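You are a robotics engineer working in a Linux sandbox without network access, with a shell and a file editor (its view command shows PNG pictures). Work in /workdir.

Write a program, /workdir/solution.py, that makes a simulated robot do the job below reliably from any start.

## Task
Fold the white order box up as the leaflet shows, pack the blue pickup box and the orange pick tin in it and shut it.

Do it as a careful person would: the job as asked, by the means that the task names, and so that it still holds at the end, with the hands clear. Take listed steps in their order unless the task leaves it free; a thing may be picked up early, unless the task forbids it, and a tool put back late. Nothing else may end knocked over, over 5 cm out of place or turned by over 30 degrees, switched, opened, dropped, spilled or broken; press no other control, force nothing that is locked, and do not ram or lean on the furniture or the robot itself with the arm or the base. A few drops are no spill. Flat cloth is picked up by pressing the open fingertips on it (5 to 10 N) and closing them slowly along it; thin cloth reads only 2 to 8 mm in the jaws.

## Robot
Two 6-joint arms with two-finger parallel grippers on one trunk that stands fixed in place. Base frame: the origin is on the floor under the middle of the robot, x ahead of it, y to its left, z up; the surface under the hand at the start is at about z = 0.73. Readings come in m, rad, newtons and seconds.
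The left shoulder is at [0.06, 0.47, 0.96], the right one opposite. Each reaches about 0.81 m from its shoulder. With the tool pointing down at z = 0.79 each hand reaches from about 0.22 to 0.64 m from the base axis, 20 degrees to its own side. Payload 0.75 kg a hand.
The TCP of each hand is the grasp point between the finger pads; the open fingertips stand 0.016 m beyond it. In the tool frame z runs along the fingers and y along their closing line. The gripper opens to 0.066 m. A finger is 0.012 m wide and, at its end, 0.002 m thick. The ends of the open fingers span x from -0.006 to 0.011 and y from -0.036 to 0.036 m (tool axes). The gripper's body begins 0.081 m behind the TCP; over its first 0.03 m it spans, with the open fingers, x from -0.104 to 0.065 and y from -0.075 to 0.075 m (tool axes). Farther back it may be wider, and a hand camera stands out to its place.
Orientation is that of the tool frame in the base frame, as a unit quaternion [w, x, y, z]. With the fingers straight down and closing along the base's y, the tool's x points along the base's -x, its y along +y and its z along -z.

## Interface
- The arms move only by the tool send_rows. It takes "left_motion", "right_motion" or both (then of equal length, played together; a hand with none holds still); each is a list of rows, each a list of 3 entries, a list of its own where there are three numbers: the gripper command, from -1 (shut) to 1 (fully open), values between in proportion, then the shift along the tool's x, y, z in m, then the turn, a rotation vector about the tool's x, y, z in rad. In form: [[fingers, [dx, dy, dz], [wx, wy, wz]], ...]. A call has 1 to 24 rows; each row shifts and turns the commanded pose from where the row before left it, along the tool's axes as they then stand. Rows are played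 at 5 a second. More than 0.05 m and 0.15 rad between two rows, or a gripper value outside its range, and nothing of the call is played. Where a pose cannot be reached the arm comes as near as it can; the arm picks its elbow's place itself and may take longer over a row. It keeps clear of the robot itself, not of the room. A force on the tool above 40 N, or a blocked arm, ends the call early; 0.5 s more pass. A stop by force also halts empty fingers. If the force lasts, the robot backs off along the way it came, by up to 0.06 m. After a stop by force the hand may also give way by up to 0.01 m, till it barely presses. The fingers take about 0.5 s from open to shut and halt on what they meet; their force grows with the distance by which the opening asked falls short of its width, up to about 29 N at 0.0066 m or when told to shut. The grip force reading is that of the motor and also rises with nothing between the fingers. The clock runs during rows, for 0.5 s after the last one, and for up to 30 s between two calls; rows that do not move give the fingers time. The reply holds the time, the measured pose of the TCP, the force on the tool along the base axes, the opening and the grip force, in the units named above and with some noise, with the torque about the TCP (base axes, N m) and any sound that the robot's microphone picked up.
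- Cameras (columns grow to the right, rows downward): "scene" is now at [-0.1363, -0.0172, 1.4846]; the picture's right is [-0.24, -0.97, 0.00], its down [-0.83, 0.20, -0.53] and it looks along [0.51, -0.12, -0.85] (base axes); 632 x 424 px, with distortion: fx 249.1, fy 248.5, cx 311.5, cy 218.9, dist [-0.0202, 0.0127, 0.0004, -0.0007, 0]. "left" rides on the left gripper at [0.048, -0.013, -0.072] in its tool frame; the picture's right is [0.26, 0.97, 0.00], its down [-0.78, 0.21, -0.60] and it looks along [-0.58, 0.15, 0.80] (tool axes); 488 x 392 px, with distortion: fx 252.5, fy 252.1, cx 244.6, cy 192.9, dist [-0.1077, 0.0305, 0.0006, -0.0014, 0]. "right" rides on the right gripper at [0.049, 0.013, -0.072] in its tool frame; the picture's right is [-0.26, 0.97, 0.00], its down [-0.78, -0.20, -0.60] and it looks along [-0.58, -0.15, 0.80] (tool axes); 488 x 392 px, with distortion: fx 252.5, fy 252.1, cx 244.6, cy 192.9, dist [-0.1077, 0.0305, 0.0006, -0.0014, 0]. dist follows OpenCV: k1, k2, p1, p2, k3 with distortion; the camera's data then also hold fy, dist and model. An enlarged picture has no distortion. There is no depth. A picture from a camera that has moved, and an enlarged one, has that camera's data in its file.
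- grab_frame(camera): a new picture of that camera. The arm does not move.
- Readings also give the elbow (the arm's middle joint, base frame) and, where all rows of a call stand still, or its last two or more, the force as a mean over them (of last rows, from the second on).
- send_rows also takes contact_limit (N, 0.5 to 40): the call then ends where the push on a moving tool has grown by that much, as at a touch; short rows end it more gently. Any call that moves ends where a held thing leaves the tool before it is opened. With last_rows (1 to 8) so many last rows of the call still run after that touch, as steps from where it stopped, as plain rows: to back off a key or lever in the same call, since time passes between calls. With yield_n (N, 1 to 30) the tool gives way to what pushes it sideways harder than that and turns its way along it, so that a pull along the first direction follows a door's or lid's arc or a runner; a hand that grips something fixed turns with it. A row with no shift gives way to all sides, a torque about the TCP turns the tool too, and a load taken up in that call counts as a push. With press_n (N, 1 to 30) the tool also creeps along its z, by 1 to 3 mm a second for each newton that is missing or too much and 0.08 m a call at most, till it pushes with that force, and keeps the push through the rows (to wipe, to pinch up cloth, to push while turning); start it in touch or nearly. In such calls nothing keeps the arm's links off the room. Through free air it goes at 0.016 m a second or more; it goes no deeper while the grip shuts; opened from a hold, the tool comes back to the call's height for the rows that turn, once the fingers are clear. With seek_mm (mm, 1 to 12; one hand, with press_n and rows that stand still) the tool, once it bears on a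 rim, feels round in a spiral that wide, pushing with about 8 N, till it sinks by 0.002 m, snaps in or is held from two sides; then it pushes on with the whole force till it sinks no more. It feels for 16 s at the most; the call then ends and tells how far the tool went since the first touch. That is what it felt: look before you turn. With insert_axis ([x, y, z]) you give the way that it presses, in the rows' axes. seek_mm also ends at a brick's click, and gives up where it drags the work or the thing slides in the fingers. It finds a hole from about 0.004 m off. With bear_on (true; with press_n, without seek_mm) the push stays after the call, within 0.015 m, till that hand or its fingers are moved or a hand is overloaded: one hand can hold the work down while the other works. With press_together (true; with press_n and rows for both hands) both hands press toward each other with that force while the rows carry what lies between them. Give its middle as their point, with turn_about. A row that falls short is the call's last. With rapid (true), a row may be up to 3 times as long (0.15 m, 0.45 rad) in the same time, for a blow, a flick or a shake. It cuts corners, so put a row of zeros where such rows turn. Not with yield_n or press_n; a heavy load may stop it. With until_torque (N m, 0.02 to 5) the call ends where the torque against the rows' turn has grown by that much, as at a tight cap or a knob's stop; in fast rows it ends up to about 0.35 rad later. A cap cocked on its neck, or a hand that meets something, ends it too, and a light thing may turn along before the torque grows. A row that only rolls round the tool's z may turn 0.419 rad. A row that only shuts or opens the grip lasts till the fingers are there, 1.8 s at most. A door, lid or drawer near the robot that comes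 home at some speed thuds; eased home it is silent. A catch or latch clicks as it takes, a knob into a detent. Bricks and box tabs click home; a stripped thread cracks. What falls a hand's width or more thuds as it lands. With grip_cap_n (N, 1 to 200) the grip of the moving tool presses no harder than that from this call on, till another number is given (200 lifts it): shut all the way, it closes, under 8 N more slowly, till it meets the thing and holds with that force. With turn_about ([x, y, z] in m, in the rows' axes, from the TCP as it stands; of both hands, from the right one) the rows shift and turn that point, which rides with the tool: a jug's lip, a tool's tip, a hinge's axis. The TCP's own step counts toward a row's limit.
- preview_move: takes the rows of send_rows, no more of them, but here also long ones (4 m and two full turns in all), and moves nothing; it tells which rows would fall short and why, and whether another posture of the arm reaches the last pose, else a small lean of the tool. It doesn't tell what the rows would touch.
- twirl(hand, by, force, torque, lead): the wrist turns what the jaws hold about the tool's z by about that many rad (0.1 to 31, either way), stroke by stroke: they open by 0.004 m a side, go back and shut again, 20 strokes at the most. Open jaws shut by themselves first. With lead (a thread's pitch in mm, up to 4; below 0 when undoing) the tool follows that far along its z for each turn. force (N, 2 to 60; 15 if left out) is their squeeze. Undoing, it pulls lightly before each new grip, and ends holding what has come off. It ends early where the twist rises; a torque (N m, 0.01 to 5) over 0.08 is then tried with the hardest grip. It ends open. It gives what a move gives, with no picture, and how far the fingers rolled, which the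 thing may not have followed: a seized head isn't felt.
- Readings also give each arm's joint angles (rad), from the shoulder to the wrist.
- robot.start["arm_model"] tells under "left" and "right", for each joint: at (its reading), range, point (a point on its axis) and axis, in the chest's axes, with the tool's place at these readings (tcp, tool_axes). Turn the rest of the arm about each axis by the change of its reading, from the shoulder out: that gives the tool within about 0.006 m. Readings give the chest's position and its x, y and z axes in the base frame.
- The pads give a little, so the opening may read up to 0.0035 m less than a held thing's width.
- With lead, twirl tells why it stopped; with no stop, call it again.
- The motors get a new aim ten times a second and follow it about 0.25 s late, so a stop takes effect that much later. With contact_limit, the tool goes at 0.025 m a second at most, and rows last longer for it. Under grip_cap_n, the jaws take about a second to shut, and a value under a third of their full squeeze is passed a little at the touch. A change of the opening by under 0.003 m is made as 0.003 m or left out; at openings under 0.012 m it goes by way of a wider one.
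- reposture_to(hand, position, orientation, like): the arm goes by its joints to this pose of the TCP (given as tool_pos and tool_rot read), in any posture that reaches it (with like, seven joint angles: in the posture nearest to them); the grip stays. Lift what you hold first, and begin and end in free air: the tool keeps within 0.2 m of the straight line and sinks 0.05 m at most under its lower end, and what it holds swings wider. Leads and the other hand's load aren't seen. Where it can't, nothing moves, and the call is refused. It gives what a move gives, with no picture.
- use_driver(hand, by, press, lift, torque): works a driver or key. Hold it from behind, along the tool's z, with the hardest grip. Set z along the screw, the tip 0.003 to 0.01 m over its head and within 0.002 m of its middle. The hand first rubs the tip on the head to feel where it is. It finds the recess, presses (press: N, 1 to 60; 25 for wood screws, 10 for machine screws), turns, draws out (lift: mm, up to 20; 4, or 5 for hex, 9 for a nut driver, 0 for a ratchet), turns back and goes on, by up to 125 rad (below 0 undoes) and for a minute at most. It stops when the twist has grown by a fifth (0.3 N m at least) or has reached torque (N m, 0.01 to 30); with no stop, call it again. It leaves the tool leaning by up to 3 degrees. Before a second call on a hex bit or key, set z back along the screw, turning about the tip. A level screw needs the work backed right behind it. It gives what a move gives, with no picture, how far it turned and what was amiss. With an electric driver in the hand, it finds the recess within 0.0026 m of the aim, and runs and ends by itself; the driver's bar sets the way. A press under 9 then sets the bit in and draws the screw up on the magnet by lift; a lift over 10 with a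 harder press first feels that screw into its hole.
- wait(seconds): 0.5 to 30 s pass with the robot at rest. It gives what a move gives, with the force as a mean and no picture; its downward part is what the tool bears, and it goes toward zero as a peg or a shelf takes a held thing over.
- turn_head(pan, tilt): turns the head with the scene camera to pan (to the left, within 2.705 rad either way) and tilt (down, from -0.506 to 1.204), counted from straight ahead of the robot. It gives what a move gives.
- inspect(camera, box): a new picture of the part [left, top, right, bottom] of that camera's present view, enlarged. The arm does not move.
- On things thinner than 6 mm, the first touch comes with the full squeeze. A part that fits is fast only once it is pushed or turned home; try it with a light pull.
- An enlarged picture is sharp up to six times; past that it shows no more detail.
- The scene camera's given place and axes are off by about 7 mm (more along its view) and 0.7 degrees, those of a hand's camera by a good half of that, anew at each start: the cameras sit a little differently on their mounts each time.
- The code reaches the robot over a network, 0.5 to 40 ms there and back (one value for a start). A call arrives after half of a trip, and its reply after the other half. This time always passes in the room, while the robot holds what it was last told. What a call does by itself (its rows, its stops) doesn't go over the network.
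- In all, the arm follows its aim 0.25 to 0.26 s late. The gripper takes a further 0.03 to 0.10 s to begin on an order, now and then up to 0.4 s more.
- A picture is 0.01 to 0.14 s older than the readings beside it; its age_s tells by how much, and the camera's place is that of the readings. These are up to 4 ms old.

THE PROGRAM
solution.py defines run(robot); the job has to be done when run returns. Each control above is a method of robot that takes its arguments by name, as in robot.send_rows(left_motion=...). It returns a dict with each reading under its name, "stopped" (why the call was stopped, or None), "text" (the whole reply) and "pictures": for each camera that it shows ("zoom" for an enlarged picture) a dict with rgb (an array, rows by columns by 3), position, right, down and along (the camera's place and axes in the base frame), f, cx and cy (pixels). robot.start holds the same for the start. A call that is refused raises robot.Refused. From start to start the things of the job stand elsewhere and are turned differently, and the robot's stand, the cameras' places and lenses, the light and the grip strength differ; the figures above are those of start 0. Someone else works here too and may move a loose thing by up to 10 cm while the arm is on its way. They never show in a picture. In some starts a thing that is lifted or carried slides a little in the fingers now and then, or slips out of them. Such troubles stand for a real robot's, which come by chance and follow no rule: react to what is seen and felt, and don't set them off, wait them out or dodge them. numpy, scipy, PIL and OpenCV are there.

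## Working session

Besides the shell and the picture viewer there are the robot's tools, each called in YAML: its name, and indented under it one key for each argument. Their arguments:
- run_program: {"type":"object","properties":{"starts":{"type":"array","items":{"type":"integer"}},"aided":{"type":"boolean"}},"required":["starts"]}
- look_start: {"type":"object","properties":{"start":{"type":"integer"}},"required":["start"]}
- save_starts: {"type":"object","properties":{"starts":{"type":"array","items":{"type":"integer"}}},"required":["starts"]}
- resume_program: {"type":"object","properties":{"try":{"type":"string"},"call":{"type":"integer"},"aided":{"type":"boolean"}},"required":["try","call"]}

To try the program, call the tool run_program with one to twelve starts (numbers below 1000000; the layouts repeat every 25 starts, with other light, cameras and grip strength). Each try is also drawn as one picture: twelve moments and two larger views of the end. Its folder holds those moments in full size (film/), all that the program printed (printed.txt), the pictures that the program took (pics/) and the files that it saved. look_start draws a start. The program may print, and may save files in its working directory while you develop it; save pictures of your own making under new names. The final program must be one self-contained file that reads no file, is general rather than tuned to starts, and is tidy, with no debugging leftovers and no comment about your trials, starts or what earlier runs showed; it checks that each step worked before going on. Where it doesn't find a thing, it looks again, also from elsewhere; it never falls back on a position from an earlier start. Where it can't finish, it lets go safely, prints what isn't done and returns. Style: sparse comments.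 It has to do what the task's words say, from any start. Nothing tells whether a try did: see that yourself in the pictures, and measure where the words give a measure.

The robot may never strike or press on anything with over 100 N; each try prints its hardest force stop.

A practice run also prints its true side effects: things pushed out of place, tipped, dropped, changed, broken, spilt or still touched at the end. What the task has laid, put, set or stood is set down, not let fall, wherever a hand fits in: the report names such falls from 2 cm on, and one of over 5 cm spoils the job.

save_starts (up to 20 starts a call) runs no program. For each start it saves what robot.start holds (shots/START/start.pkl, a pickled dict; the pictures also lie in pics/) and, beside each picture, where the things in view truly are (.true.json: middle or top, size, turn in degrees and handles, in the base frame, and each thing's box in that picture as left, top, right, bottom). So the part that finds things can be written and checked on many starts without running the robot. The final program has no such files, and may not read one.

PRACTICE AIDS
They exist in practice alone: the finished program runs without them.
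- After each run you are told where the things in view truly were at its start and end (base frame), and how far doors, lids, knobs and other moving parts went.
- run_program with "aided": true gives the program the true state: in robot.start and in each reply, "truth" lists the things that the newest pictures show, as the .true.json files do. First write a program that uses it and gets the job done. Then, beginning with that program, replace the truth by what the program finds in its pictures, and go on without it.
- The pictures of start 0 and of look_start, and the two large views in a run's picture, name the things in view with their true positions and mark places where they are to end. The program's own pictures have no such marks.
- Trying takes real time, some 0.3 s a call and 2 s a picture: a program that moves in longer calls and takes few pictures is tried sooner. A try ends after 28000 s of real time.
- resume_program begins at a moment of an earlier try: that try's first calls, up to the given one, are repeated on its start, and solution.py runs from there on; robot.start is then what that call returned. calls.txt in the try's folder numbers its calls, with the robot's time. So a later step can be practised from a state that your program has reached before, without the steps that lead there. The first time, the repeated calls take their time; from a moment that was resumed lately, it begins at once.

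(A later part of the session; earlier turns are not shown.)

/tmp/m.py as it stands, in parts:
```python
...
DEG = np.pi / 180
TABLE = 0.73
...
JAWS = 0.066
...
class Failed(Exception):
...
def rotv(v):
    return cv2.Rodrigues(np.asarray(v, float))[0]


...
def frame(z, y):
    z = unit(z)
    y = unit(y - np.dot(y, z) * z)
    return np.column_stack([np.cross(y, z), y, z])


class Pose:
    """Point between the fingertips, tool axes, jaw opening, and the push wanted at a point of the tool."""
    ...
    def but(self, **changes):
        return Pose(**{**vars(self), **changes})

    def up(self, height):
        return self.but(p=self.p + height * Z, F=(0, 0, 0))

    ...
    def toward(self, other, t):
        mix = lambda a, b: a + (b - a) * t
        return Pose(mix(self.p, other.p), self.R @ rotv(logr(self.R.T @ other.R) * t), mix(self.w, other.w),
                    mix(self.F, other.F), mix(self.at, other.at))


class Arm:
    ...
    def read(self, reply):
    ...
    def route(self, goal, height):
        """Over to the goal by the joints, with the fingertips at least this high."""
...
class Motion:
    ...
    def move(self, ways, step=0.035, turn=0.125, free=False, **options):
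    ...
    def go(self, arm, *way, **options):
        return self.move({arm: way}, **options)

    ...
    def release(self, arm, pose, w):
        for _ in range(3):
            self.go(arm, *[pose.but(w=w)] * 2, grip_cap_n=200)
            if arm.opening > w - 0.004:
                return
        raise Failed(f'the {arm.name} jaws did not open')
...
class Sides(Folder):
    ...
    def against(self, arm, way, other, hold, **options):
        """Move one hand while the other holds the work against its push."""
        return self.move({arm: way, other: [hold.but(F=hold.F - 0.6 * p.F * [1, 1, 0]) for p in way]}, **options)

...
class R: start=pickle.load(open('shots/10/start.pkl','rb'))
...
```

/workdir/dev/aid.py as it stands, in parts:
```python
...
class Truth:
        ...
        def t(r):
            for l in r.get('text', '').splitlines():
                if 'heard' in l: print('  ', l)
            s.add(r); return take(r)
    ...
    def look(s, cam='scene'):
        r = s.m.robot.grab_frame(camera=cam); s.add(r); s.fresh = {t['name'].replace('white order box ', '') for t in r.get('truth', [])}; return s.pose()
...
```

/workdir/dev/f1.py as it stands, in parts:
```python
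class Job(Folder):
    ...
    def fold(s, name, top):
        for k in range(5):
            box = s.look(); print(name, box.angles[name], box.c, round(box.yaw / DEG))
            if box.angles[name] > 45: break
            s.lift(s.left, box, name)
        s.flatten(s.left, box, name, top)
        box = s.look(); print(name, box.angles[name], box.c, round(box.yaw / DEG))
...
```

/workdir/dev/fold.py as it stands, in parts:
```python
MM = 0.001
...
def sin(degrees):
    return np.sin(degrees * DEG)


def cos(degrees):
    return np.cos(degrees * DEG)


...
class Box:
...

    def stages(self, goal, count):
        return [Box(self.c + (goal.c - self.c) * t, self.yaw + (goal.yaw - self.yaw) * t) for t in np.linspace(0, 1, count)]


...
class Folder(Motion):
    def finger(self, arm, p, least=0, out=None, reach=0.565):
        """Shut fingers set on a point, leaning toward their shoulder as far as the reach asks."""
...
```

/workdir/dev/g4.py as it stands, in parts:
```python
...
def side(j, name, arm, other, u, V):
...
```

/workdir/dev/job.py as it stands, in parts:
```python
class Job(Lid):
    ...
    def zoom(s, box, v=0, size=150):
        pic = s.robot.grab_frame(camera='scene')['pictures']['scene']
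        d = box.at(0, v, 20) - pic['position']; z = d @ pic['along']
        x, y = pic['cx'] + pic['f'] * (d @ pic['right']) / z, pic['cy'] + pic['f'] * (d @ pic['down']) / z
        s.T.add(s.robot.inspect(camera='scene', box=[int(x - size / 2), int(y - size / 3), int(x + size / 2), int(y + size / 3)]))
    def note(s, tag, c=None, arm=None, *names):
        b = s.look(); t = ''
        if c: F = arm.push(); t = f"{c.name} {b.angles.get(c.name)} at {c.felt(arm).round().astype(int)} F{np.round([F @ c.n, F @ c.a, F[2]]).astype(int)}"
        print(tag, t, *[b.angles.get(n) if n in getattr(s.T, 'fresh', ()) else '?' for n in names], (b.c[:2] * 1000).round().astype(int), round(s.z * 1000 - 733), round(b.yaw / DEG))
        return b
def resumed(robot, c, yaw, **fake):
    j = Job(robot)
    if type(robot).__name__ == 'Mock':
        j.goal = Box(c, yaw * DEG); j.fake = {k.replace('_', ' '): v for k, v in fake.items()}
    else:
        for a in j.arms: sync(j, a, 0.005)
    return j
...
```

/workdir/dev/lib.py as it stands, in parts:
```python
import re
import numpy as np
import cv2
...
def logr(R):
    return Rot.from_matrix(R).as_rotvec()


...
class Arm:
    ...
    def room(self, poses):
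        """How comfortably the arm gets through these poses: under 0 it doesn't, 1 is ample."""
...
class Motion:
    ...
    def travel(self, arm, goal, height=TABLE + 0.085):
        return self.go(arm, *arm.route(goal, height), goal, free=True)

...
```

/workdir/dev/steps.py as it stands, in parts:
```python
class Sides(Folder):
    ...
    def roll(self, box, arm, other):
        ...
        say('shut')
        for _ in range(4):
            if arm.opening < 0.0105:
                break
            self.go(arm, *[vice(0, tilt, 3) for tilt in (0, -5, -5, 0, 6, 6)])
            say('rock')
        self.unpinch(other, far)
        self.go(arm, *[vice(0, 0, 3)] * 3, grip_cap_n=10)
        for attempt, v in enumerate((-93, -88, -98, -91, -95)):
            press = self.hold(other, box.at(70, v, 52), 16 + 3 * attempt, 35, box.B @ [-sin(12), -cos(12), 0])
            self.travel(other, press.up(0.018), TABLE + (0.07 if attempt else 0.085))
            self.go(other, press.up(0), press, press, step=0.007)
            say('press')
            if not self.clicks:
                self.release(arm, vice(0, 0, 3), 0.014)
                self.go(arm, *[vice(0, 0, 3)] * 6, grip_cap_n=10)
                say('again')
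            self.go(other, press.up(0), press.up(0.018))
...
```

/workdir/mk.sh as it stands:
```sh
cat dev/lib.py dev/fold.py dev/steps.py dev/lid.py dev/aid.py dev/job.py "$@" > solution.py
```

```bash
cd /workdir
python - <<'E'
s=open('dev/fold.py').read()
s=s.replace('''    def stages(self, goal, count):
        return [Box(self.c + (goal.c - self.c) * t, self.yaw + (goal.yaw - self.yaw) * t) for t in np.linspace(0, 1, count)]
''','''    def bent(self, back, lid):
        return Box(self.c, self.yaw, {**self.angles, 'back wall': back, 'lid': lid})

    def lid(self, u, s, n=0.0):
        """A point by the lid, and the lid's axes: across it, along it from its crease, and off its inner face."""
        back = self.angles['back wall']
        L = self.B @ rotv(X * (back + self.angles['lid']) * DEG)
        return self.at(0, 94.9 + 50 * cos(back), 1.5 + 50 * sin(back)) + L @ [u, s, n] * MM, L

    def stages(self, goal, count):
        return [Box(self.c + (goal.c - self.c) * t, self.yaw + (goal.yaw - self.yaw) * t, self.angles) for t in np.linspace(0, 1, count)]
''')
open('dev/fold.py','w').write(s)
s=open('dev/steps.py').read()
s=s.replace("""        for attempt, v in enumerate((-93, -88, -98, -91, -95)):
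            press = self.hold(other, box.at(70, v, 52),""","""        first = arm.tip
        for attempt, v in enumerate((-91, -91, -87, -95, -89)):
            press = self.hold(other, box.at(70, v, 52) + (arm.tip - first) * [1, 1, 0],""")
open('dev/steps.py','w').write(s)
E
cat > dev/lid.py <<'E'
class Lid(Sides):
    def on_flap(self, box, flap, side, w=0.0, r=12):
        """Jaws on the faces of the lid's flap, leaning to one side."""
        way = np.array([0, cos(flap), sin(flap)])
        p, L = box.lid(*([0, 183.2, 0] + r * way))
        return Pose(p, L @ frame(-side * sin(25) * X - cos(25) * way, side * np.cross(X, way)), w)

    def on_front(self, box, tilt=0, w=0.0):
        """Jaws on the faces of the front wall, with the tray tipped on that wall's foot."""
        Q, foot = rotv(box.B @ X * tilt * DEG), box.at(0, -100)
        return Pose(foot + Q @ (box.at(-40, -95, 24) - foot), Q @ frame(box.B @ [sin(25), 0, -cos(25)], box.B @ Y), w)

    def carry(self, arm, box, goal, flap):
        """Swing the box round by its flap."""
        self.go(arm, *[self.on_flap(b, flap, -arm.side) for b in box.stages(goal, 16)])
        seen = self.note('turned', None, None, 'back wall', 'lid', 'lid flap')
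        off = (goal.c - seen.c) @ goal.B @ X * goal.B @ X
        self.go(arm, *[arm.aim.but(p=arm.aim.p + off)] * 2)

    def raise_lid(self, box, arm, other, goal):
        """Stand the back wall and the lid up, and turn the box to the goal by the flap."""
        names = 'back wall', 'lid', 'lid flap'
        at = lambda back, lid, flap=0, r=12: self.on_flap(box.bent(back, lid), flap, -1, r=r)
        take, hold = at(10, 0).but(p=box.at(0, 332, 82), w=JAWS), self.on_front(box)
        self.move({arm: arm.route(take.back(0.06), TABLE + 0.09), other: other.route(hold.but(w=0.045).up(0.05), TABLE + 0.085)}, free=True)
        self.go(other, hold.but(w=0.045), free=True, step=0.015)
        self.go(other, *[hold.but(w=w) for w in (0.03, 0.015, 0, 0)], grip_cap_n=200)
        self.note('front %.1f' % (other.opening * 1000), None, None, 'wall top', 'inner wall')
        self.go(other, *[self.on_front(box, t) for t in (3, 6, 10, 14, 14)])
        self.go(arm, take, *[take.but(w=w) for w in (0.04, 0.02, 0, 0)], step=0.02)
        self.note('gripped %.1f' % (arm.opening * 1000), None, None, *names)
        self.move({arm: [take.but(w=0).toward(at(13, 7), t) for t in (0.25, 0.5, 0.75, 1, 1)], other: [self.on_front(box, t) for t in (10, 6, 3, 0, -2)]})
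        slip = (other.tip - other.aim.p) @ box.B @ Y
        box = Box(box.at(0, slip / MM), box.yaw)
        for tag, way in (('A', [at(t, 7 + (t - 13) / 7, 0, 17) for t in range(20, 93, 8)] + [at(92, 25, 0, 17)]),
                         ('B', [at(92 - 48 * t, 25 + 66 * t, -14 * t, 15) for t in np.linspace(0.15, 1, 7)]),
                         ('D', [at(44, t) for t in (64, 48)])):
            self.go(arm, *way)
            self.note('%s %.1f %s' % (tag, arm.opening * 1000, (box.B.T @ (arm.tip - arm.aim.p) * 1000).round()), None, None, *names)
        self.go(other, hold)
        self.release(other, hold, 0.03)
        self.go(other, hold.but(w=0.03).up(0.04), self.finger(other, box.at(0, -200, 80), 26).but(w=0.03), self.finger(other, np.array([0.33, -0.3, 0.87])))
        self.carry(arm, box.bent(44, 48), goal, 0)

    def on_wing(self, box, side, angle, w=0.0):
        """Jaws on the faces of a wing, from its upper end."""
        way = np.array([side * cos(angle), 0, sin(angle)])
        p, L = box.lid(*([87.3 * side, 140, 0] + 17 * way))
        return Pose(p, L @ frame(-cos(62) * way - sin(62) * Y, np.cross(way, Y)), w)

    def round_wing(self, box, side, u, n, w, tilt):
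        """Jaws across the lid's edge, with the finger behind the lid so far out from the wing's crease and off the lid."""
        across, way = np.array([side * sin(tilt), 0, cos(tilt)]), np.array([side * cos(tilt), 0, -sin(tilt)])
        p, L = box.lid(*([(87.3 + u) * side, 110, n] + across * w / 2))
        return Pose(p, L @ frame(-cos(20) * way - sin(20) * Y, side * across), w * MM)

    def both(self, way, **options):
        return self.move({arm: way(-arm.side) for arm in self.arms}, **options)

    def tell(self, tag):
        box = self.look()
        return self.note('%s %s' % (tag, [(round(a.opening * 1000), (box.B.T @ (a.tip - a.aim.p) * 1000).round().astype(int).tolist()) for a in self.arms]),
                         None, None, 'back wall', 'lid', 'left lid wing', 'right lid wing', 'lid flap')

    def roll_wings(self):
        """Roll the wings in by their faces."""
        left, right = self.arms
        box = self.tell('standing')
        wing = lambda *more: self.on_wing(box, *more)
        self.go(right, *right.route(wing(1, 0, JAWS).back(0.05).up(0.02), TABLE + 0.2))
        for arm in (right, left):
            wide = wing(-arm.side, 0, JAWS)
            if arm is left:
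                self.release(left, left.aim, 0.04)
                self.go(left, left.aim.back(0.052), wide.back(0.1))
            self.go(arm, wide.back(0.045), free=True)
            self.go(arm, wide, *[wide.but(w=w) for w in (0.04, 0.02, 0, 0)], step=0.02)
        self.tell('taken')
        for a, b in (((0, 0), (60, 60)), ((60, 60), (142, 45)), ((142, 45), (70, 70)), ((70, 70), (60, 142)), ((60, 142), (68, 68))):
            self.both(lambda side: [wing(side, t) for t in np.linspace(a[side > 0], b[side > 0], 10)])
        self.tell('rolled')
        box = box.bent(box.angles['back wall'] - 3, box.angles['lid'] - 6)
        self.both(lambda side: [wing(side, 68, w).back(d) for w, d in ((0, 0), (0.02, 0), (0.03, 0), (0.03, 0), (0.03, 0.045))])

    def pinch_wings(self):
        """Pinch the wings flat on the lid, so that they spring back square."""
        box = self.tell('free')
        at = lambda *more: self.round_wing(box, *more)
        self.both(lambda side: [at(side, 35, -28, 66, 25).up(0.07), at(side, 15, -28, 66, 25)], free=True)
        self.both(lambda side: [at(side, -10, -28, 66, 25), at(side, -10, -10, 54, 25), at(side, -10, 5, 44, 25), at(side, -10, 12, 40, 25)], step=0.015)
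        self.tell('backed')
        self.zoom(box, 130, 200)
        self.both(lambda side: [at(side, u, 12, w, t) for u, w, t in ((-12, 36, 17), (-14, 33, 8), (-18, 30, 0), (-23, 26, 0))])
        self.tell('round')
        self.both(lambda side: [at(side, u, 12, w, 0) for u, w in ((-27, 20), (-29, 12), (-30, 0), (-30, 0), (-30, 0), (-30, 0))])
        self.tell('pinched')
        self.zoom(box, 130, 200)
        return lambda side: [at(side, u, n, w, 0) for u, n, w in ((-30, 9, 20), (-24, 9, 34), (-10, 9, 36), (5, 5, 40), (40, 0, 45))]

    def fold_flap(self, leave, goal):
        """Fold the flap in while the other hand holds the lid, and turn the box to the goal by it."""
        left, right = self.arms
        self.go(right, *leave(1))
        box = self.tell('held')
        wide = self.on_flap(box, 0, 1, JAWS)
        self.go(right, right.aim.up(0.1), *right.route(wide.back(0.065), wide.back(0.065).p[2])[1:], free=True)
        self.go(right, wide, *[wide.but(w=w) for w in (0.04, 0.02, 0, 0)], step=0.02)
        self.tell('flap')
        self.go(right, *[self.on_flap(box, t, 1) for t in np.linspace(10, 115, 10)])
        self.tell('folded')
        self.go(right, *[self.on_flap(box, t, 1) for t in np.linspace(105, 55, 5)])
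        self.go(left, *leave(-1), self.finger(left, np.array([0.33, 0.4, 0.9])))
        box = self.tell('let go')
        self.carry(right, box, goal, 55)
        self.release(right, right.aim, 0.04)
        self.go(right, right.aim.back(0.055))
        self.tell('turned back')
E
cat > dev/i6.py <<'E'
@guarded
def run(robot):
    j = resumed(robot, (0.405, 0.084), 1, back_wall=42, lid=48)
    face = Box((0.34, 0.01), -90 * DEG)
    box = j.look(); j.goal = face
    j.raise_lid(box, j.left, j.right, face)
    if abs(j.look().yaw / DEG + 90) > 20: raise Failed('not turned')
    j.roll_wings()
    j.fake = {'back wall': 40, 'lid': 42}
    leave = j.pinch_wings()
    if j.left.opening < 0.004 and not hasattr(robot, 'dummy') or j.left.opening > 0.015: raise Failed('pinch')
    j.fold_flap(leave, Box((0.38, 0.03), -5 * DEG))
E
sed -i 's/not hasattr(robot, .dummy.)/type(robot).__name__ != "Mock"/' dev/i6.py
sh mk.sh dev/i6.py; python mock.py 10 | cut -c1-200 | grep -E "UNR|TOO|Err|FAIL"; grep -n "grab_frame" runs/061_start10/calls.txt | sed -n 28,40p | tr '\n' ';'; sed -n 278,292p runs/061_start10/calls.txt | tr '\n' ';'
```

```text
UNR HANDS 8 ['raise_lid:536'] 0.021
UNR HANDS 9 ['raise_lid:536'] 0.015
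UNR HANDS 10 ['raise_lid:536'] 0.025
UNR HANDS 25 ['roll_wings:578', 'both:556'] 0.027
UNREACH right 26 ['roll_wings:578', 'both:556'] [ 0.458 -0.062  0.92 ] reach 0.600 plate 0.159 [ 1.   1.   0.5 -0.5  1.8  1.7]
UNREACH right 27 ['roll_wings:578', 'both:556'] [ 0.458 -0.063  0.92 ] reach 0.606 plate 0.159 [ 1.   1.1  0.2 -0.5  1.9  1.7]
UNR HANDS 27 ['roll_wings:578', 'both:556'] 0.029
UNREACH right 34 ['fold_flap:604'] [ 0.477 -0.052  1.028] reach 0.605 plate 0.258 [ 0.6  0.9  0.3  0.6  1.8 -0.9]
UNREACH right 35 ['fold_flap:605'] [ 0.48  -0.04   0.999] reach 0.606 plate 0.234 [ 0.7  1.   0.2  0.4  1.7 -0.8]
UNREACH right 36 ['fold_flap:607'] [ 0.486 -0.009  0.984] reach 0.606 plate 0.209 [ 0.7  1.   0.2  0.4  1.6 -0.8]
UNREACH right 39 ['fold_flap:612', 'carry:513'] [0.453 0.133 0.961] reach 0.606 plate 0.189 [ 0.9  1.1  0.2  0.6  1.1 -2. ]
UNREACH right 40 ['fold_flap:612', 'carry:516'] [0.38  0.116 0.948] reach 0.606 plate 0.166 [ 0.8  1.2  0.2  0.8  1.4 -2.4]
UNREACH right 41 ['fold_flap:613', 'release:221'] [0.391 0.107 0.946] reach 0.606 plate 0.175 [ 0.8  1.2  0.2  0.8  1.4 -2.4]
UNREACH right 42 ['fold_flap:614'] [0.401 0.091 0.984] reach 0.606 plate 0.200 [ 0.8  1.1  0.2  0.9  1.4 -2.4]
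167:167 139.6 s grab_frame;174:174 147.7 s grab_frame;177:177 150.6 s grab_frame;186:186 160.9 s grab_frame;189:189 162.9 s grab_frame;192:192 164.9 s grab_frame;195:195 168.5 s grab_frame;202:202 176.3 s grab_frame;205:205 178.2 s grab_frame;208:208 180.0 s grab_frame;211:211 182.0 s grab_frame;220:220 190.8 s grab_frame;225:225 195.3 s grab_frame;278 238.4 s send_rows;279 238.5 s grab_frame;280 238.5 s preview_move;281 242.8 s send_rows;282 242.9 s preview_move;283 246.6 s send_rows;284 246.7 s grab_frame;285 246.7 s preview_move;286 247.7 s send_rows;287 247.8 s grab_frame;288 247.8 s grab_frame;289 247.9 s preview_move;290 251.0 s send_rows;291 251.0 s preview_move;292 251.8 s send_rows;
```

```bash
cd /workdir; python - <<'E'
s=open('dev/lid.py').read()
s=s.replace("def on_flap(self, box, flap, side, w=0.0, r=12):","def on_flap(self, box, flap, side, w=0.0, r=12):").replace("""        return Pose(p, L @ frame(-side * sin(25) * X - cos(25) * way""","""        lean = 25 if side < 0 else 42
        return Pose(p, L @ frame(-side * sin(lean) * X - cos(lean) * way""")
s=s.replace("at(92 - 48 * t, 25 + 66 * t, -14 * t, 15)","at(92 - 50 * t, 25 + 65 * t, -20 * t, 15)")
s=s.replace("self.carry(right, box, goal, 55)","self.carry(right, box, goal, 62)")
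open('dev/lid.py','w').write(s)
E
sed -i 's/Box((0.34, 0.01)/Box((0.33, 0.01)/; s/Box((0.38, 0.03), -5/Box((0.36, 0.02), -5/' dev/i6.py
sh mk.sh dev/i6.py; python mock.py 10 | cut -c1-200 | grep -E "UNR|TOO|Err|FAIL"; grep -n "grab_frame" runs/061_start10/calls.txt | sed -n 41,50p | tr '\n' ';'
```

```text
UNR HANDS 8 ['raise_lid:537'] 0.021
UNR HANDS 9 ['raise_lid:537'] 0.026
UNR HANDS 25 ['roll_wings:579', 'both:557'] 0.027
UNREACH right 26 ['roll_wings:579', 'both:557'] [ 0.449 -0.061  0.92 ] reach 0.602 plate 0.150 [ 1.   1.   0.4 -0.5  1.8  1.8]
UNREACH right 27 ['roll_wings:579', 'both:557'] [ 0.449 -0.061  0.92 ] reach 0.602 plate 0.150 [ 1.   1.   0.4 -0.5  1.8  1.8]
UNR HANDS 27 ['roll_wings:579', 'both:557'] 0.028
UNREACH right 36 ['fold_flap:608'] [ 0.472 -0.001  0.975] reach 0.471 plate 0.151 [ 0.8  0.4  1.6  0.6  0.2 -1.6]
UNREACH right 37 ['fold_flap:610'] [ 0.475 -0.003  0.975] reach 0.454 plate 0.148 [ 0.8  0.4  1.6 -3.   0.1  1.9]
UNREACH right 39 ['fold_flap:613', 'carry:514'] [ 0.469 -0.001  0.967] reach 0.451 plate 0.143 [ 0.9  0.4  1.7 -2.9  0.1  1.8]
UNREACH right 40 ['fold_flap:613', 'carry:517'] [0.357 0.092 0.947] reach 0.606 plate 0.170 [ 0.8  1.2  0.2  1.1  1.6 -2.6]
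UNREACH right 41 ['fold_flap:614', 'release:221'] [0.357 0.092 0.947] reach 0.606 plate 0.170 [ 0.8  1.2  0.2  1.1  1.6 -2.6]
UNREACH right 42 ['fold_flap:615'] [0.371 0.075 0.978] reach 0.606 plate 0.188 [ 0.8  1.2  0.2  1.1  1.6 -2.6]
232:232 200.7 s grab_frame;237:237 204.1 s grab_frame;244:244 209.8 s grab_frame;253:253 215.2 s grab_frame;254:254 215.2 s grab_frame;261:261 223.6 s grab_frame;270:270 229.6 s grab_frame;273:273 235.0 s grab_frame;276:276 237.1 s grab_frame;279:279 238.5 s grab_frame;
```

```bash
cd /workdir; python - <<'E'
s=open('dev/lid.py').read()
s=s.replace("""        lean = 25 if side < 0 else 42
        return Pose(p, L @ frame(-side * sin(lean) * X - cos(lean) * way, side * np.cross(X, way)), w)""","""        return Pose(p, L @ frame(sin(25) * X - cos(25) * way, np.cross(way, X)), w)""")
s=s.replace("def on_flap(self, box, flap, side, w=0.0, r=12):","def on_flap(self, box, flap, w=0.0, r=12):").replace("leaning to one side","leaning toward the left arm")
s=s.replace("flap, -arm.side) for b","flap) for b").replace("flap, -1, r=r)","flap, r=r)").replace("(64, 48)","(68, 53)").replace("box.bent(44, 48)","box.bent(44, 53)")
a=s.index("        self.go(right, *leave(1))")
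s=s[:a]+'''        self.go(left, *leave(-1))
        box = self.tell('held')
        wide = self.on_flap(box, 0, JAWS)
        self.go(left, left.aim.up(0.1), *left.route(wide.back(0.05), wide.back(0.05).p[2])[1:], free=True)
        self.go(left, wide, *[wide.but(w=w) for w in (0.04, 0.02, 0, 0)], step=0.02)
        self.tell('flap')
        self.go(left, *[self.on_flap(box, t) for t in np.linspace(10, 115, 10)])
        self.tell('folded')
        self.go(left, *[self.on_flap(box, t) for t in np.linspace(105, 55, 5)])
        self.go(right, *leave(1), self.finger(right, np.array([0.33, -0.3, 0.9])))
        box = self.tell('let go')
        self.carry(left, box, goal, 55)
        self.release(left, left.aim, 0.04)
        self.go(left, left.aim.back(0.055))
        self.tell('turned back')
'''
open('dev/lid.py','w').write(s)
E
sed -i 's/back_wall=42, lid=48/back_wall=44, lid=52/; s/Box((0.36, 0.02), -5/Box((0.37, 0.03), -5/; s/.back wall.: 40, .lid.: 42/"back wall": 40, "lid": 50/; s/j.left.opening < 0.004/j.right.opening < 0.004/; s/j.left.opening > /j.right.opening > /' dev/i6.py
sh mk.sh dev/i6.py; python mock.py 10 | cut -c1-200 | grep -E "UNR|TOO|Err|FAIL"
```

```text
UNR HANDS 8 ['raise_lid:536'] 0.021
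UNR HANDS 9 ['raise_lid:536'] 0.026
UNR HANDS 25 ['roll_wings:578', 'both:556'] 0.029
UNR HANDS 27 ['roll_wings:578', 'both:556'] 0.028
```

resume_program:
  try: "061_start10"
  call: 253
  aided: true

```text
start 10: the program ran to its end; ended at 290 s after 73 calls; force stops 0; side effects: none; picture: runs/062_start10/film.png
truly, at the start (base frame, m): white order box middle [0.447, 0.113, 0.731], turned 2.0 degrees; blue pickup box middle [0.499, -0.257, 0.749], turned -179.0 degrees; white order box inside top [0.447, 0.115, 0.733], turned 2.0 degrees; orange pick tin middle [0.501, -0.17, 0.747], turned 173.0 degrees; white order box left side middle [0.33, 0.109, 0.731], turned to 0.0 degrees (shut 90.0, open 0.0); white order box inner wall middle [0.453, -0.065, 0.731], turned to 0.0 degrees (shut 90.0, open 0.0); order board middle [0.5, -0.215, 0.734], turned 178.0 degrees; white order box wall top middle [0.452, -0.037, 0.731], turned to -0.0 degrees (shut 90.0, open 0.0); white order box left front ear middle [0.335, -0.013, 0.731], turned to -0.0 degrees (shut 90.0, open 0.0); white order box left back ear middle [0.326, 0.23, 0.731], turned to 0.0 degrees (shut 90.0, open 0.0); white order box front wall middle [0.451, -0.009, 0.731], turned to -0.0 degrees (shut 90.0, open 0.0); white order box back wall middle [0.443, 0.235, 0.731], turned to -0.0 degrees (shut 90.0, open 0.0); white order box right front ear middle [0.568, -0.005, 0.731], turned to -0.0 degrees (shut 90.0, open 0.0); white order box left lid wing middle [0.332, 0.351, 0.731], turned to 0.0 degrees (shut 90.0, open 0.0); white order box right side middle [0.564, 0.117, 0.731], turned to 0.0 degrees (shut 90.0, open 0.0); white order box lid middle [0.438, 0.351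, 0.731], turned to 0.0 degrees (shut 90.0, open 0.0)
truly, at the end (base frame, m): white order box middle [0.337, 0.015, 0.731], turned -90.0 degrees; blue pickup box middle [0.499, -0.257, 0.749], turned -179.0 degrees; white order box inside top [0.339, 0.015, 0.733], turned -90.0 degrees; orange pick tin middle [0.501, -0.17, 0.747], turned 173.0 degrees; white order box left lid wing middle [0.502, 0.109, 0.841], turned to 68.7 degrees (shut 90.0, open 0.0); white order box right lid wing middle [0.502, -0.08, 0.841], turned to 64.6 degrees (shut 90.0, open 0.0); white order box lid middle [0.517, 0.015, 0.831], turned to 49.4 degrees (shut 90.0, open 0.0); white order box lid flap middle [0.562, 0.015, 0.934], turned to -1.3 degrees (shut 90.0, open 0.0); white order box left back ear middle [0.432, 0.079, 0.757], turned to 87.2 degrees (shut 90.0, open 0.0); white order box right back ear middle [0.432, -0.049, 0.757], turned to 87.8 degrees (shut 90.0, open 0.0); white order box left side middle [0.337, 0.107, 0.757], turned to 88.8 degrees (shut 90.0, open 0.0); white order box right side middle [0.337, -0.077, 0.757], turned to 88.8 degrees (shut 90.0, open 0.0); white order box back wall middle [0.458, 0.015, 0.739], turned to 17.5 degrees (shut 90.0, open 0.0); order board middle [0.5, -0.215, 0.734], turned 178.0 degrees; white order box left front ear middle [0.244, 0.078, 0.757], turned to 89.6 degrees (shut 90.0, open 0.0); white order box wall top middle [0.244, 0.015, 0.782], turned to 80.1 degrees (shut 90.0, open 0.0)
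truly, parts that move: white order box left side turns from 90 (shut) to 0 (open) degrees: 0 at the start, 0 to 92 on the way, 88.8 at the end; white order box inner wall turns from 90 (shut) to 0 (open) degrees: 0 at the start, 0 to 111 on the way, 98.9 at the end; white order box wall top turns from 90 (shut) to 0 (open) degrees: -0 at the start, -0 to 97.5 on the way, 80.1 at the end; white order box left front ear turns from 90 (shut) to 0 (open) degrees: -0 at the start, -0 to 90.3 on the way, 89.6 at the end; white order box left back ear turns from 90 (shut) to 0 (open) degrees: 0 at the start, 0 to 88 on the way, 87.2 at the end; white order box front wall turns from 90 (shut) to 0 (open) degrees: -0 at the start, -0.1 to 90.5 on the way, 89.5 at the end; white order box back wall turns from 90 (shut) to 0 (open) degrees: -0 at the start, -2.8 to 18.6 on the way, 17.5 at the end; white order box right front ear turns from 90 (shut) to 0 (open) degrees: -0 at the start, -0 to 123.2 on the way, 89.6 at the end
front 8.3  80.6 99.9 [406  79] 0 1
gripped 2.2  ? -1.8 0.4 [408  73] 22 1
A 2.2 [  3.   9. -11.]  ? 69.4 -2.9 [403  80] 1 2
B 2.5 [ 3.  5. -3.]  ? 110.1 -13.3 [403  81] 1 2
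D 2.2 [-0.  2. -6.]  ? 80.8 -0.3 [402  81] 0 2
turned  18.6 86.4 -8.4 [347  24] 0 -89
standing [(2, [-7, 1, -13]), (0, [-1, 2, 1])]  17.0 86.6 1.3 1.3 -7.1 [342  11] 0 -89
taken [(2, [-1, -1, -7]), (2, [1, -1, -2])]  17.5 85.7 0.4 -0.4 -0.4 [341  11] 0 -89
rolled [(2, [4, -3, -4]), (2, [-6, -4, 0])]  15.3 87.0 69.6 65.2 -1.3 [339  17] 1 -90
free [(30, [-2, 0, -6]), (30, [0, 1, -2])]  17.5 49.4 68.7 64.6 -1.3 [339  15] 0 -90
FAILED left hand would fall short: row 16, 17 (row 16: joint 2 at its end (1 is at the shoulder); short by 0.01 m and 0.0 rad; no clear posture reaches the last pose from here; it does with the tool turned by [0.052, -0.087, 0.244] rad a ['run:687', 'pinch_wings:587', 'both:556']
```

```bash
cd /workdir
python - <<'E'
s=open('dev/lid.py').read()
s=s.replace("""        self.go(arm, take, *[take""","""        take = take.but(p=take.p + (other.tip - other.aim.p) @ box.B @ Y * box.B @ Y)
        self.go(arm, take, *[take""").replace("box.at(0, 332, 82)","box.at(0, 327, 84)")
s=s.replace("0, 17) for t in range(20, 93, 8)] + [at(92, 25, 0, 17)]","0, 12 + t / 4.5) for t in range(20, 93, 8)] + [at(92, 25, 0, 32)]")
s=s.replace("-20 * t, 15) for","-20 * t, 32 - 10 * t) for")
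s=s.replace("""            self.go(arm, *way)
            self.note('%s %.1f %s'""","""            self.go(arm, *way, free=tag != 'A')
            self.note('%s %.1f %s'""")
s=s.replace("box.stages(goal, 16)])","box.stages(goal, 16)], free=True)")
open('dev/lid.py','w').write(s)
E
sed -i 's/"back wall": 40, "lid": 50/"back wall": 36, "lid": 40/' dev/i6.py
sh mk.sh dev/i6.py; python mock.py 10 | cut -c1-200 | grep -E "UNR|TOO|Err|FAIL"
```

```text
UNR HANDS 8 ['raise_lid:537'] 0.023
UNR HANDS 9 ['raise_lid:537'] 0.03
UNR HANDS 25 ['roll_wings:579', 'both:557'] 0.028
UNR HANDS 27 ['roll_wings:579', 'both:557'] 0.029
UNREACH left 34 ['fold_flap:605'] [0.485 0.071 1.006] reach 0.605 plate 0.242 [-0.5  1.   0.3 -0.7  1.8  0.9]
UNREACH left 35 ['fold_flap:606'] [0.486 0.057 0.978] reach 0.606 plate 0.224 [-0.6  1.   0.2 -0.5  1.8  0.8]
UNREACH left 36 ['fold_flap:608'] [0.492 0.034 0.976] reach 0.606 plate 0.221 [-0.7  1.   0.2 -0.4  1.7  0.8]
```

```bash
cd /workdir; python - <<'E'
s=open('dev/lid.py').read()
s=s.replace("def pinch_wings(self):","def pinch_wings(self, goal):")
s=s.replace("""        self.zoom(box, 130, 200)
        return lambda side: [at(side, u, n, w, 0) for u, n, w in ((-30, 9, 20), (-24, 9, 34), (-10, 9, 36), (5, 5, 40), (40, 0, 45))]""",
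"""        self.zoom(box, 130, 200)
        box = goal.bent(42, 56)
        self.both(lambda side: [at(side, -30, -2, 0, 0)] * 2, step=0.015)
        return lambda side: [at(side, u, n, w, 0) for u, n, w in ((-30, -3, 20), (-24, -3, 34), (-10, -3, 36), (5, -7, 40), (40, -12, 45))]""")
open('dev/lid.py','w').write(s)
E
sed -i 's/j.pinch_wings()/j.pinch_wings(face); j.fake = {"back wall": 42, "lid": 56}/' dev/i6.py
sh mk.sh dev/i6.py; python mock.py 10 | cut -c1-200 | grep -E "UNR|TOO|Err|FAIL"
```

```text
UNR HANDS 8 ['raise_lid:537'] 0.023
UNR HANDS 9 ['raise_lid:537'] 0.03
UNR HANDS 25 ['roll_wings:579', 'both:557'] 0.028
UNR HANDS 27 ['roll_wings:579', 'both:557'] 0.029
UNREACH left 43 ['fold_flap:617'] [0.378 0.068 0.981] reach 0.606 plate 0.111 [-1.2  1.2  0.2  1.2  2.2 -0.3]
```

resume_program:
  try: "061_start10"
  call: 253
  aided: true

```text
start 10: the program ran to its end; ended at 300 s after 92 calls; force stops 0; side effects: wj box lid is still touched; wj box right dust is still touched; wj box left dust is still touched; picture: runs/063_start10/film.png
truly, at the start (base frame, m): white order box middle [0.447, 0.113, 0.731], turned 2.0 degrees; blue pickup box middle [0.499, -0.257, 0.749], turned -179.0 degrees; white order box inside top [0.447, 0.115, 0.733], turned 2.0 degrees; orange pick tin middle [0.501, -0.17, 0.747], turned 173.0 degrees; white order box left side middle [0.33, 0.109, 0.731], turned to 0.0 degrees (shut 90.0, open 0.0); white order box inner wall middle [0.453, -0.065, 0.731], turned to 0.0 degrees (shut 90.0, open 0.0); order board middle [0.5, -0.215, 0.734], turned 178.0 degrees; white order box wall top middle [0.452, -0.037, 0.731], turned to -0.0 degrees (shut 90.0, open 0.0); white order box left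 front ear middle [0.335, -0.013, 0.731], turned to -0.0 degrees (shut 90.0, open 0.0); white order box left back ear middle [0.326, 0.23, 0.731], turned to 0.0 degrees (shut 90.0, open 0.0); white order box front wall middle [0.451, -0.009, 0.731], turned to -0.0 degrees (shut 90.0, open 0.0); white order box back wall middle [0.443, 0.235, 0.731], turned to -0.0 degrees (shut 90.0, open 0.0); white order box right front ear middle [0.568, -0.005, 0.731], turned to -0.0 degrees (shut 90.0, open 0.0); white order box left lid wing middle [0.332, 0.351, 0.731], turned to 0.0 degrees (shut 90.0, open 0.0); white order box right side middle [0.564, 0.117, 0.731], turned to 0.0 degrees (shut 90.0, open 0.0); white order box lid middle [0.438, 0.351, 0.731], turned to 0.0 degrees (shut 90.0, open 0.0)
truly, at the end (base frame, m): white order box middle [0.357, 0.007, 0.732], turned -90.0 degrees; blue pickup box middle [0.499, -0.257, 0.749], turned -179.0 degrees; white order box inside top [0.359, 0.007, 0.733], turned -90.0 degrees; orange pick tin middle [0.501, -0.17, 0.747], turned 173.0 degrees; white order box right lid wing middle [0.477, -0.062, 0.856], turned to 172.0 degrees (shut 90.0, open 0.0); white order box left lid wing middle [0.478, 0.074, 0.856], turned to 172.0 degrees (shut 90.0, open 0.0); white order box lid middle [0.481, 0.006, 0.853], turned to 60.5 degrees (shut 90.0, open 0.0); white order box lid flap middle [0.469, 0.005, 0.964], turned to -9.6 degrees (shut 90.0, open 0.0); white order box right back ear middle [0.451, -0.057, 0.757], turned to 87.8 degrees (shut 90.0, open 0.0); white order box left back ear middle [0.452, 0.071, 0.758], turned to 87.3 degrees (shut 90.0, open 0.0); white order box back wall middle [0.474, 0.007, 0.747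], turned to 37.5 degrees (shut 90.0, open 0.0); white order box right side middle [0.357, -0.085, 0.757], turned to 88.8 degrees (shut 90.0, open 0.0); white order box left side middle [0.358, 0.099, 0.758], turned to 88.8 degrees (shut 90.0, open 0.0); order board middle [0.5, -0.215, 0.734], turned 178.0 degrees; white order box right front ear middle [0.264, -0.055, 0.757], turned to 89.6 degrees (shut 90.0, open 0.0); white order box wall top middle [0.264, 0.007, 0.783], turned to 80.8 degrees (shut 90.0, open 0.0)
truly, parts that move: white order box left side turns from 90 (shut) to 0 (open) degrees: 0 at the start, 0 to 88.9 on the way, 88.8 at the end; white order box inner wall turns from 90 (shut) to 0 (open) degrees: 0 at the start, 0 to 100.3 on the way, 98.3 at the end; white order box wall top turns from 90 (shut) to 0 (open) degrees: -0 at the start, -0 to 81.9 on the way, 80.8 at the end; white order box left front ear turns from 90 (shut) to 0 (open) degrees: -0 at the start, -0 to 90 on the way, 89.6 at the end; white order box left back ear turns from 90 (shut) to 0 (open) degrees: 0 at the start, 0 to 88 on the way, 87.3 at the end; white order box front wall turns from 90 (shut) to 0 (open) degrees: -0 at the start, -0 to 90.4 on the way, 89.5 at the end; white order box back wall turns from 90 (shut) to 0 (open) degrees: -0 at the start, -0 to 90.5 on the way, 37.5 at the end; white order box right front ear turns from 90 (shut) to 0 (open) degrees: -0 at the start, -0 to 90 on the way, 89.6 at the end
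front 8.3  80.7 99.8 [405  80] 0 1
gripped 2.2  ? -1.6 0.3 [407  74] 23 1
A 2.2 [ 2.  6. -9.]  ? 25.6 2.7 [402  83] 1 2
B 2.5 [ 2.  4. -4.]  ? 95.7 -13.6 [402  83] 0 2
D 2.2 [-1. -1. -3.]  ? 68.7 -0.5 [401  84] 0 2
turned  44.1 66.1 -12.0 [375  23] 0 -88
standing [(2, [-2, -1, -5]), (0, [-1, 3, 1])]  42.5 66.3 1.3 1.3 -11.6 [366   7] 0 -89
taken [(2, [1, -1, -3]), (2, [0, -1, -3])]  43.5 65.1 0.9 -0.6 -0.4 [367   7] 0 -89
rolled [(2, [6, -2, -1]), (2, [-6, -3, -1])]  39.6 67.6 70.1 65.6 -9.6 [362  12] 1 -90
free [(30, [3, 0, 0]), (30, [0, 2, -1])]  38.6 46.1 68.3 65.1 -9.6 [362   9] 0 -89
backed [(40, [-2, 3, -3]), (40, [4, 4, -4])]  40.2 46.0 70.0 68.0 -9.6 [354   9] 1 -89
round [(26, [-11, 15, -5]), (26, [12, 13, -4])]  36.8 42.2 113.2 113.1 -9.6 [356   9] 0 -89
pinched [(3, [-17, 17, -4]), (4, [17, 15, -5])]  33.2 50.5 172.0 172.0 -9.6 [368  10] 1 -90
FAILED pinch []
```

```bash
cd /workdir
python - <<'E'
s=open('dev/lid.py').read()
s=s.replace("def carry(self, arm, box, goal, flap):","def carry(self, arm, box, goal, flap, r):").replace("self.on_flap(b, flap) for b","self.on_flap(b, flap, r=r) for b")
s=s.replace("[at(44, t) for t in (68, 53)]","[at(44, t, 0, 20) for t in (68, 53)]").replace("goal, 0)\n","goal, 0, 20)\n").replace("goal, 55)","goal, 55, 12)")
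s=s.replace("def round_wing(self, box, side, u, n, w, tilt):","def round_wing(self, box, side, u, n, w, tilt, push=0):").replace("side * across), w * MM)","side * across), w * MM, -side * push * L @ X)")
s=s.replace("[at(side, u, 12, w, t) for u, w, t in","[at(side, u, 12, w, t, 6) for u, w, t in").replace("[at(side, u, 12, w, 0) for u, w in ((-27, 20), (-29, 12), (-30, 0), (-30, 0), (-30, 0), (-30, 0))]","[at(side, u, 12, w, 0, f) for u, w, f in ((-25, 20, 5), (-25, 12, 4), (-25, 0, 2), (-25, 0, 0), (-25, 0, 0), (-25, 0, 0))]")
s=s.replace("at(side, -30, -2, 0, 0)","at(side, -22, -2, 0, 0)").replace("((-30, -3, 20), (-24, -3, 34)","((-22, -3, 20), (-20, -3, 34)")
s=s.replace("""        self.go(left, left.aim.back(0.055))
""","""        out = left.aim.back(0.04)
        self.go(left, out, out.but(p=out.p + goal.B @ [-0.13, 0, 0]), self.finger(left, np.array([0.3, 0.36, 0.95])))
""")
s+='''
    def pack(self, box, centre, yaw, size, spots):
        arm = self.right
        grips = []
        for (u, v, turn), lean, flip in itertools.product(spots, (0, 10, -10, 20, -20), (0, 180)):
            hand = frame([sin(lean), 0, -cos(lean)], Y)
            for again in (0, 180):
                take = Pose(centre + Z * (0.006 - size[2] / 2), rotv(Z * (yaw + flip * DEG)) @ hand)
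                put = Pose(box.at(u, v, 9), box.B @ rotv(Z * (turn + again) * DEG) @ hand, 0.0)
                way = [take.up(0.11).toward(put.up(0.11), t) for t in np.linspace(0, 1, 8)]
                swing = np.linalg.norm(logr(take.R.T @ put.R))
                grips.append((min(arm.room([take, *way, put]), 0.4) - 0.002 * abs(lean) - 0.03 * swing, take, put))
        _, take, put = max(grips, key=lambda grip: grip[0])
        self.travel(arm, take.up(0.05), TABLE + 0.1)
        self.go(arm, take, free=True, step=0.015)
        self.go(arm, *[take.but(w=0)] * 6, grip_cap_n=12)
        print('held', arm.opening, arm.squeeze)
        self.go(arm, take.but(w=0).up(0.08), put.up(0.085), put.up(0.02), free=True)
        self.go(arm, put.up(-0.002), put.up(-0.002), step=0.006)
        self.release(arm, put, size[1] + 0.012)
        self.go(arm, arm.aim.up(0.09))

    def shut(self, box):
        """One hand brings the lid down and backs the box; the other tucks the flap in."""
        left, right = self.arms
        stop = self.finger(right, box.at(0, -104, 28), 50, box.B @ Y)

        def behind(v, push=0):
            across = box.B @ [0, -sin(48), cos(48)]
            return Pose(box.at(0, v, 32) + across * JAWS / 2, frame(box.B @ [0, -cos(48), -sin(48)], -across), JAWS, -push * box.B @ Y, Y * JAWS / 2)

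        def tuck(gape, s, push=0, press=0):
            lid = box.bent(90, 90 - gape)
            across = box.B @ [0, sin(83), cos(83)]
            p, L = lid.lid(0, s, JAWS / MM * sin(gape + 7) - 1.5)
            return Pose(p + across * JAWS / 2, frame(box.B @ [0, cos(83), -sin(83)], -across), JAWS, -push * L @ Y - press * Z)

        def folded(gape, flap, push):
            return tuck(gape, 184.7 + 66 * sin(gape + 7) * cos(flap) / sin(flap), push)
        self.move({left: left.route(behind(260), TABLE + 0.09), right: right.route(stop.back(0.015), TABLE + 0.09)}, free=True)
        self.go(right, stop, step=0.008)
        self.against(left, [behind(v, 0 if v > 190 else 4) for v in (220, 195, 180, 165, 150, 135, 120, 110, 102, 97, 97)], right, stop)
        self.tell('lowered')
        self.zoom(box, 0, 160)
        self.go(right, stop.back(0.05), tuck(30, 300).up(0.02), tuck(30, 228), free=True)
        self.go(right, tuck(21, 222), step=0.012)
        self.tell('on lid')
        for way in ([(20, 55, 1), (19, 70, 4), (18, 85, 7)], [(17, 100, 8), (16, 110, 9)], [(14, 112, 9), (12, 112, 10), (10, 110, 10), (8, 108, 10)]):
            self.move({right: [folded(*step) for step in way], left: [behind(97, step[2]) for step in way]})
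            self.tell(way[-1])
        self.zoom(box, 0, 160)
        self.move({right: [tuck(7, 190, 0, 2), tuck(6, 206, 0, 3), tuck(3, 208, 0, 4), tuck(0, 208, 0, 6), tuck(0, 208, 0, 14), tuck(0, 208, 0, 14)], left: [behind(97), behind(102)]})
        self.tell('pressed')
        self.move({right: [tuck(0, 208), tuck(0, 212).up(0.08)], left: [behind(150).up(0.06)]})
        self.tell('shut')
        self.zoom(box, 0, 160)
'''
open('dev/lid.py','w').write(s)
s=open('dev/lib.py').read().replace("import re\n","import itertools\nimport re\n"); open('dev/lib.py','w').write(s)
E
cat > dev/i7.py <<'E'
@guarded
def run(robot):
    j = resumed(robot, (0.345, 0.01), -90, back_wall=38, lid=46)
    face, side = Box((0.33, 0.01), -90 * DEG), Box((0.37, 0.03), -5 * DEG)
    leave = j.pinch_wings(face); j.goal = face; j.fake = {"back wall": 42, "lid": 56}
    j.fold_flap(leave, side); j.goal = side
    for name, spots in (('blue pickup box', [(-28, -15, 90)]), ('orange pick tin', [(38, -20, 90)])):
        box = j.look(); t = j.T.T[name]
        j.pack(box, np.array(t['centre']), t['yaw'] * DEG, t['size'], spots)
    j.shut(j.look())
E
sh mk.sh dev/i7.py; python mock.py 10 | cut -c1-200 | grep -E "UNR|TOO|Err|FAIL|line"; grep -E "grab_frame|inspect" runs/063_start10/calls.txt | tail -22 | tr '\n' ';'
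```

```text
276 240.8 s grab_frame;279 242.4 s grab_frame;288 251.7 s grab_frame;291 252.7 s grab_frame;292 252.8 s grab_frame;293 252.8 s grab_frame;308 266.4 s grab_frame;309 266.4 s grab_frame;320 286.8 s grab_frame;321 286.9 s grab_frame;324 289.1 s grab_frame;325 289.1 s grab_frame;330 294.7 s grab_frame;331 294.8 s grab_frame;332 294.8 s grab_frame;333 294.9 s inspect;336 296.9 s grab_frame;337 296.9 s grab_frame;340 298.8 s grab_frame;341 298.8 s grab_frame;342 298.8 s grab_frame;343 298.9 s inspect;
```

resume_program:
  try: "063_start10"
  call: 325
  aided: true

```text
start 10: the program crashed; ended at 291 s after 3 calls; force stops 0; side effects: none; picture: runs/064_start10/film.png
truly, at the start (base frame, m): white order box middle [0.447, 0.113, 0.731], turned 2.0 degrees; blue pickup box middle [0.499, -0.257, 0.749], turned -179.0 degrees; white order box inside top [0.447, 0.115, 0.733], turned 2.0 degrees; orange pick tin middle [0.501, -0.17, 0.747], turned 173.0 degrees; white order box left side middle [0.33, 0.109, 0.731], turned to 0.0 degrees (shut 90.0, open 0.0); white order box inner wall middle [0.453, -0.065, 0.731], turned to 0.0 degrees (shut 90.0, open 0.0); order board middle [0.5, -0.215, 0.734], turned 178.0 degrees; white order box wall top middle [0.452, -0.037, 0.731], turned to -0.0 degrees (shut 90.0, open 0.0); white order box left front ear middle [0.335, -0.013, 0.731], turned to -0.0 degrees (shut 90.0, open 0.0); white order box left back ear middle [0.326, 0.23, 0.731], turned to 0.0 degrees (shut 90.0, open 0.0); white order box front wall middle [0.451, -0.009, 0.731], turned to -0.0 degrees (shut 90.0, open 0.0); white order box back wall middle [0.443, 0.235, 0.731], turned to -0.0 degrees (shut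 90.0, open 0.0); white order box right front ear middle [0.568, -0.005, 0.731], turned to -0.0 degrees (shut 90.0, open 0.0); white order box left lid wing middle [0.332, 0.351, 0.731], turned to 0.0 degrees (shut 90.0, open 0.0); white order box right side middle [0.564, 0.117, 0.731], turned to 0.0 degrees (shut 90.0, open 0.0); white order box lid middle [0.438, 0.351, 0.731], turned to 0.0 degrees (shut 90.0, open 0.0)
truly, at the end (base frame, m): white order box middle [0.36, 0.009, 0.731], turned -89.0 degrees; blue pickup box middle [0.499, -0.257, 0.749], turned -179.0 degrees; white order box inside top [0.362, 0.009, 0.733], turned -89.0 degrees; orange pick tin middle [0.501, -0.17, 0.747], turned 173.0 degrees; white order box right lid wing middle [0.488, -0.085, 0.859], turned to 65.1 degrees (shut 90.0, open 0.0); white order box left lid wing middle [0.486, 0.104, 0.859], turned to 68.3 degrees (shut 90.0, open 0.0); white order box lid flap middle [0.518, 0.011, 0.965], turned to -9.6 degrees (shut 90.0, open 0.0); white order box lid middle [0.504, 0.01, 0.854], turned to 46.1 degrees (shut 90.0, open 0.0); white order box left back ear middle [0.454, 0.074, 0.757], turned to 87.3 degrees (shut 90.0, open 0.0); white order box right back ear middle [0.455, -0.054, 0.757], turned to 87.8 degrees (shut 90.0, open 0.0); white order box right side middle [0.361, -0.083, 0.757], turned to 88.8 degrees (shut 90.0, open 0.0); white order box left side middle [0.359, 0.101, 0.757], turned to 88.8 degrees (shut 90.0, open 0.0); white order box back wall middle [0.476, 0.01, 0.747], turned to 38.6 degrees (shut 90.0, open 0.0); order board middle [0.5, -0.215, 0.734], turned 178.0 degrees; white order box right front ear middle [0.267, -0.055, 0.757], turned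 to 89.6 degrees (shut 90.0, open 0.0); white order box wall top middle [0.267, 0.008, 0.782], turned to 80.8 degrees (shut 90.0, open 0.0)
truly, parts that move: white order box left side turns from 90 (shut) to 0 (open) degrees: 0 at the start, 0 to 88.9 on the way, 88.8 at the end; white order box inner wall turns from 90 (shut) to 0 (open) degrees: 0 at the start, 0 to 100.3 on the way, 98.3 at the end; white order box wall top turns from 90 (shut) to 0 (open) degrees: -0 at the start, -0 to 81.9 on the way, 80.8 at the end; white order box left front ear turns from 90 (shut) to 0 (open) degrees: -0 at the start, -0 to 90 on the way, 89.6 at the end; white order box left back ear turns from 90 (shut) to 0 (open) degrees: 0 at the start, 0 to 90.1 on the way, 87.3 at the end; white order box front wall turns from 90 (shut) to 0 (open) degrees: -0 at the start, -0 to 90.4 on the way, 89.5 at the end; white order box back wall turns from 90 (shut) to 0 (open) degrees: -0 at the start, -0 to 90.5 on the way, 38.6 at the end; white order box right front ear turns from 90 (shut) to 0 (open) degrees: -0 at the start, -0 to 90 on the way, 89.6 at the end
Traceback (most recent call last):
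  File "solution.py", line 734, in run
    try: f(robot)
         ~^^^^^^^
  File "solution.py", line 743, in run
    leave = j.pinch_wings(face); j.goal = face; j.fake = {"back wall": 42, "lid": 56}
  File "solution.py", line 587, in pinch_wings
    box = self.tell('free')
  File "solution.py", line 561, in tell
    box = self.look()
  File "solution.py", line 711, in look
    c, B = s.T.look(cam); s.z = s.T.T['inside']['top'][2]
           ~~~~~~~~^^^^^
  File "solution.py", line 693, in look
    r = s.m.robot.grab_frame(camera=cam); s.add(r); s.fresh = {t['name'].replace('white order box ', '') for t in r.get('truth', [])}; return s.pose()
                                                                                                                                              ~~~~~~^^
  File "solution.py", line 696, in pose
    l = np.array(s.T['back wall']['pivot']) - np.array(s.T['front wall']['pivot'])
                                                       ~~~^^^^^^^^^^^^^^
KeyError: 'front wall'
```

```bash
cd /workdir; python - <<'E'
s=open('dev/aid.py').read()
s=s.replace("""        l = np.array(s.T['back wall']['pivot'])""","""        if 'front wall' not in s.T or 'back wall' not in s.T: return c, rotv(Z * s.T['inside']['yaw'] * DEG)
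        l = np.array(s.T['back wall']['pivot'])""")
open('dev/aid.py','w').write(s)
E
sh mk.sh dev/i7.py
```

```text
(no output)
```

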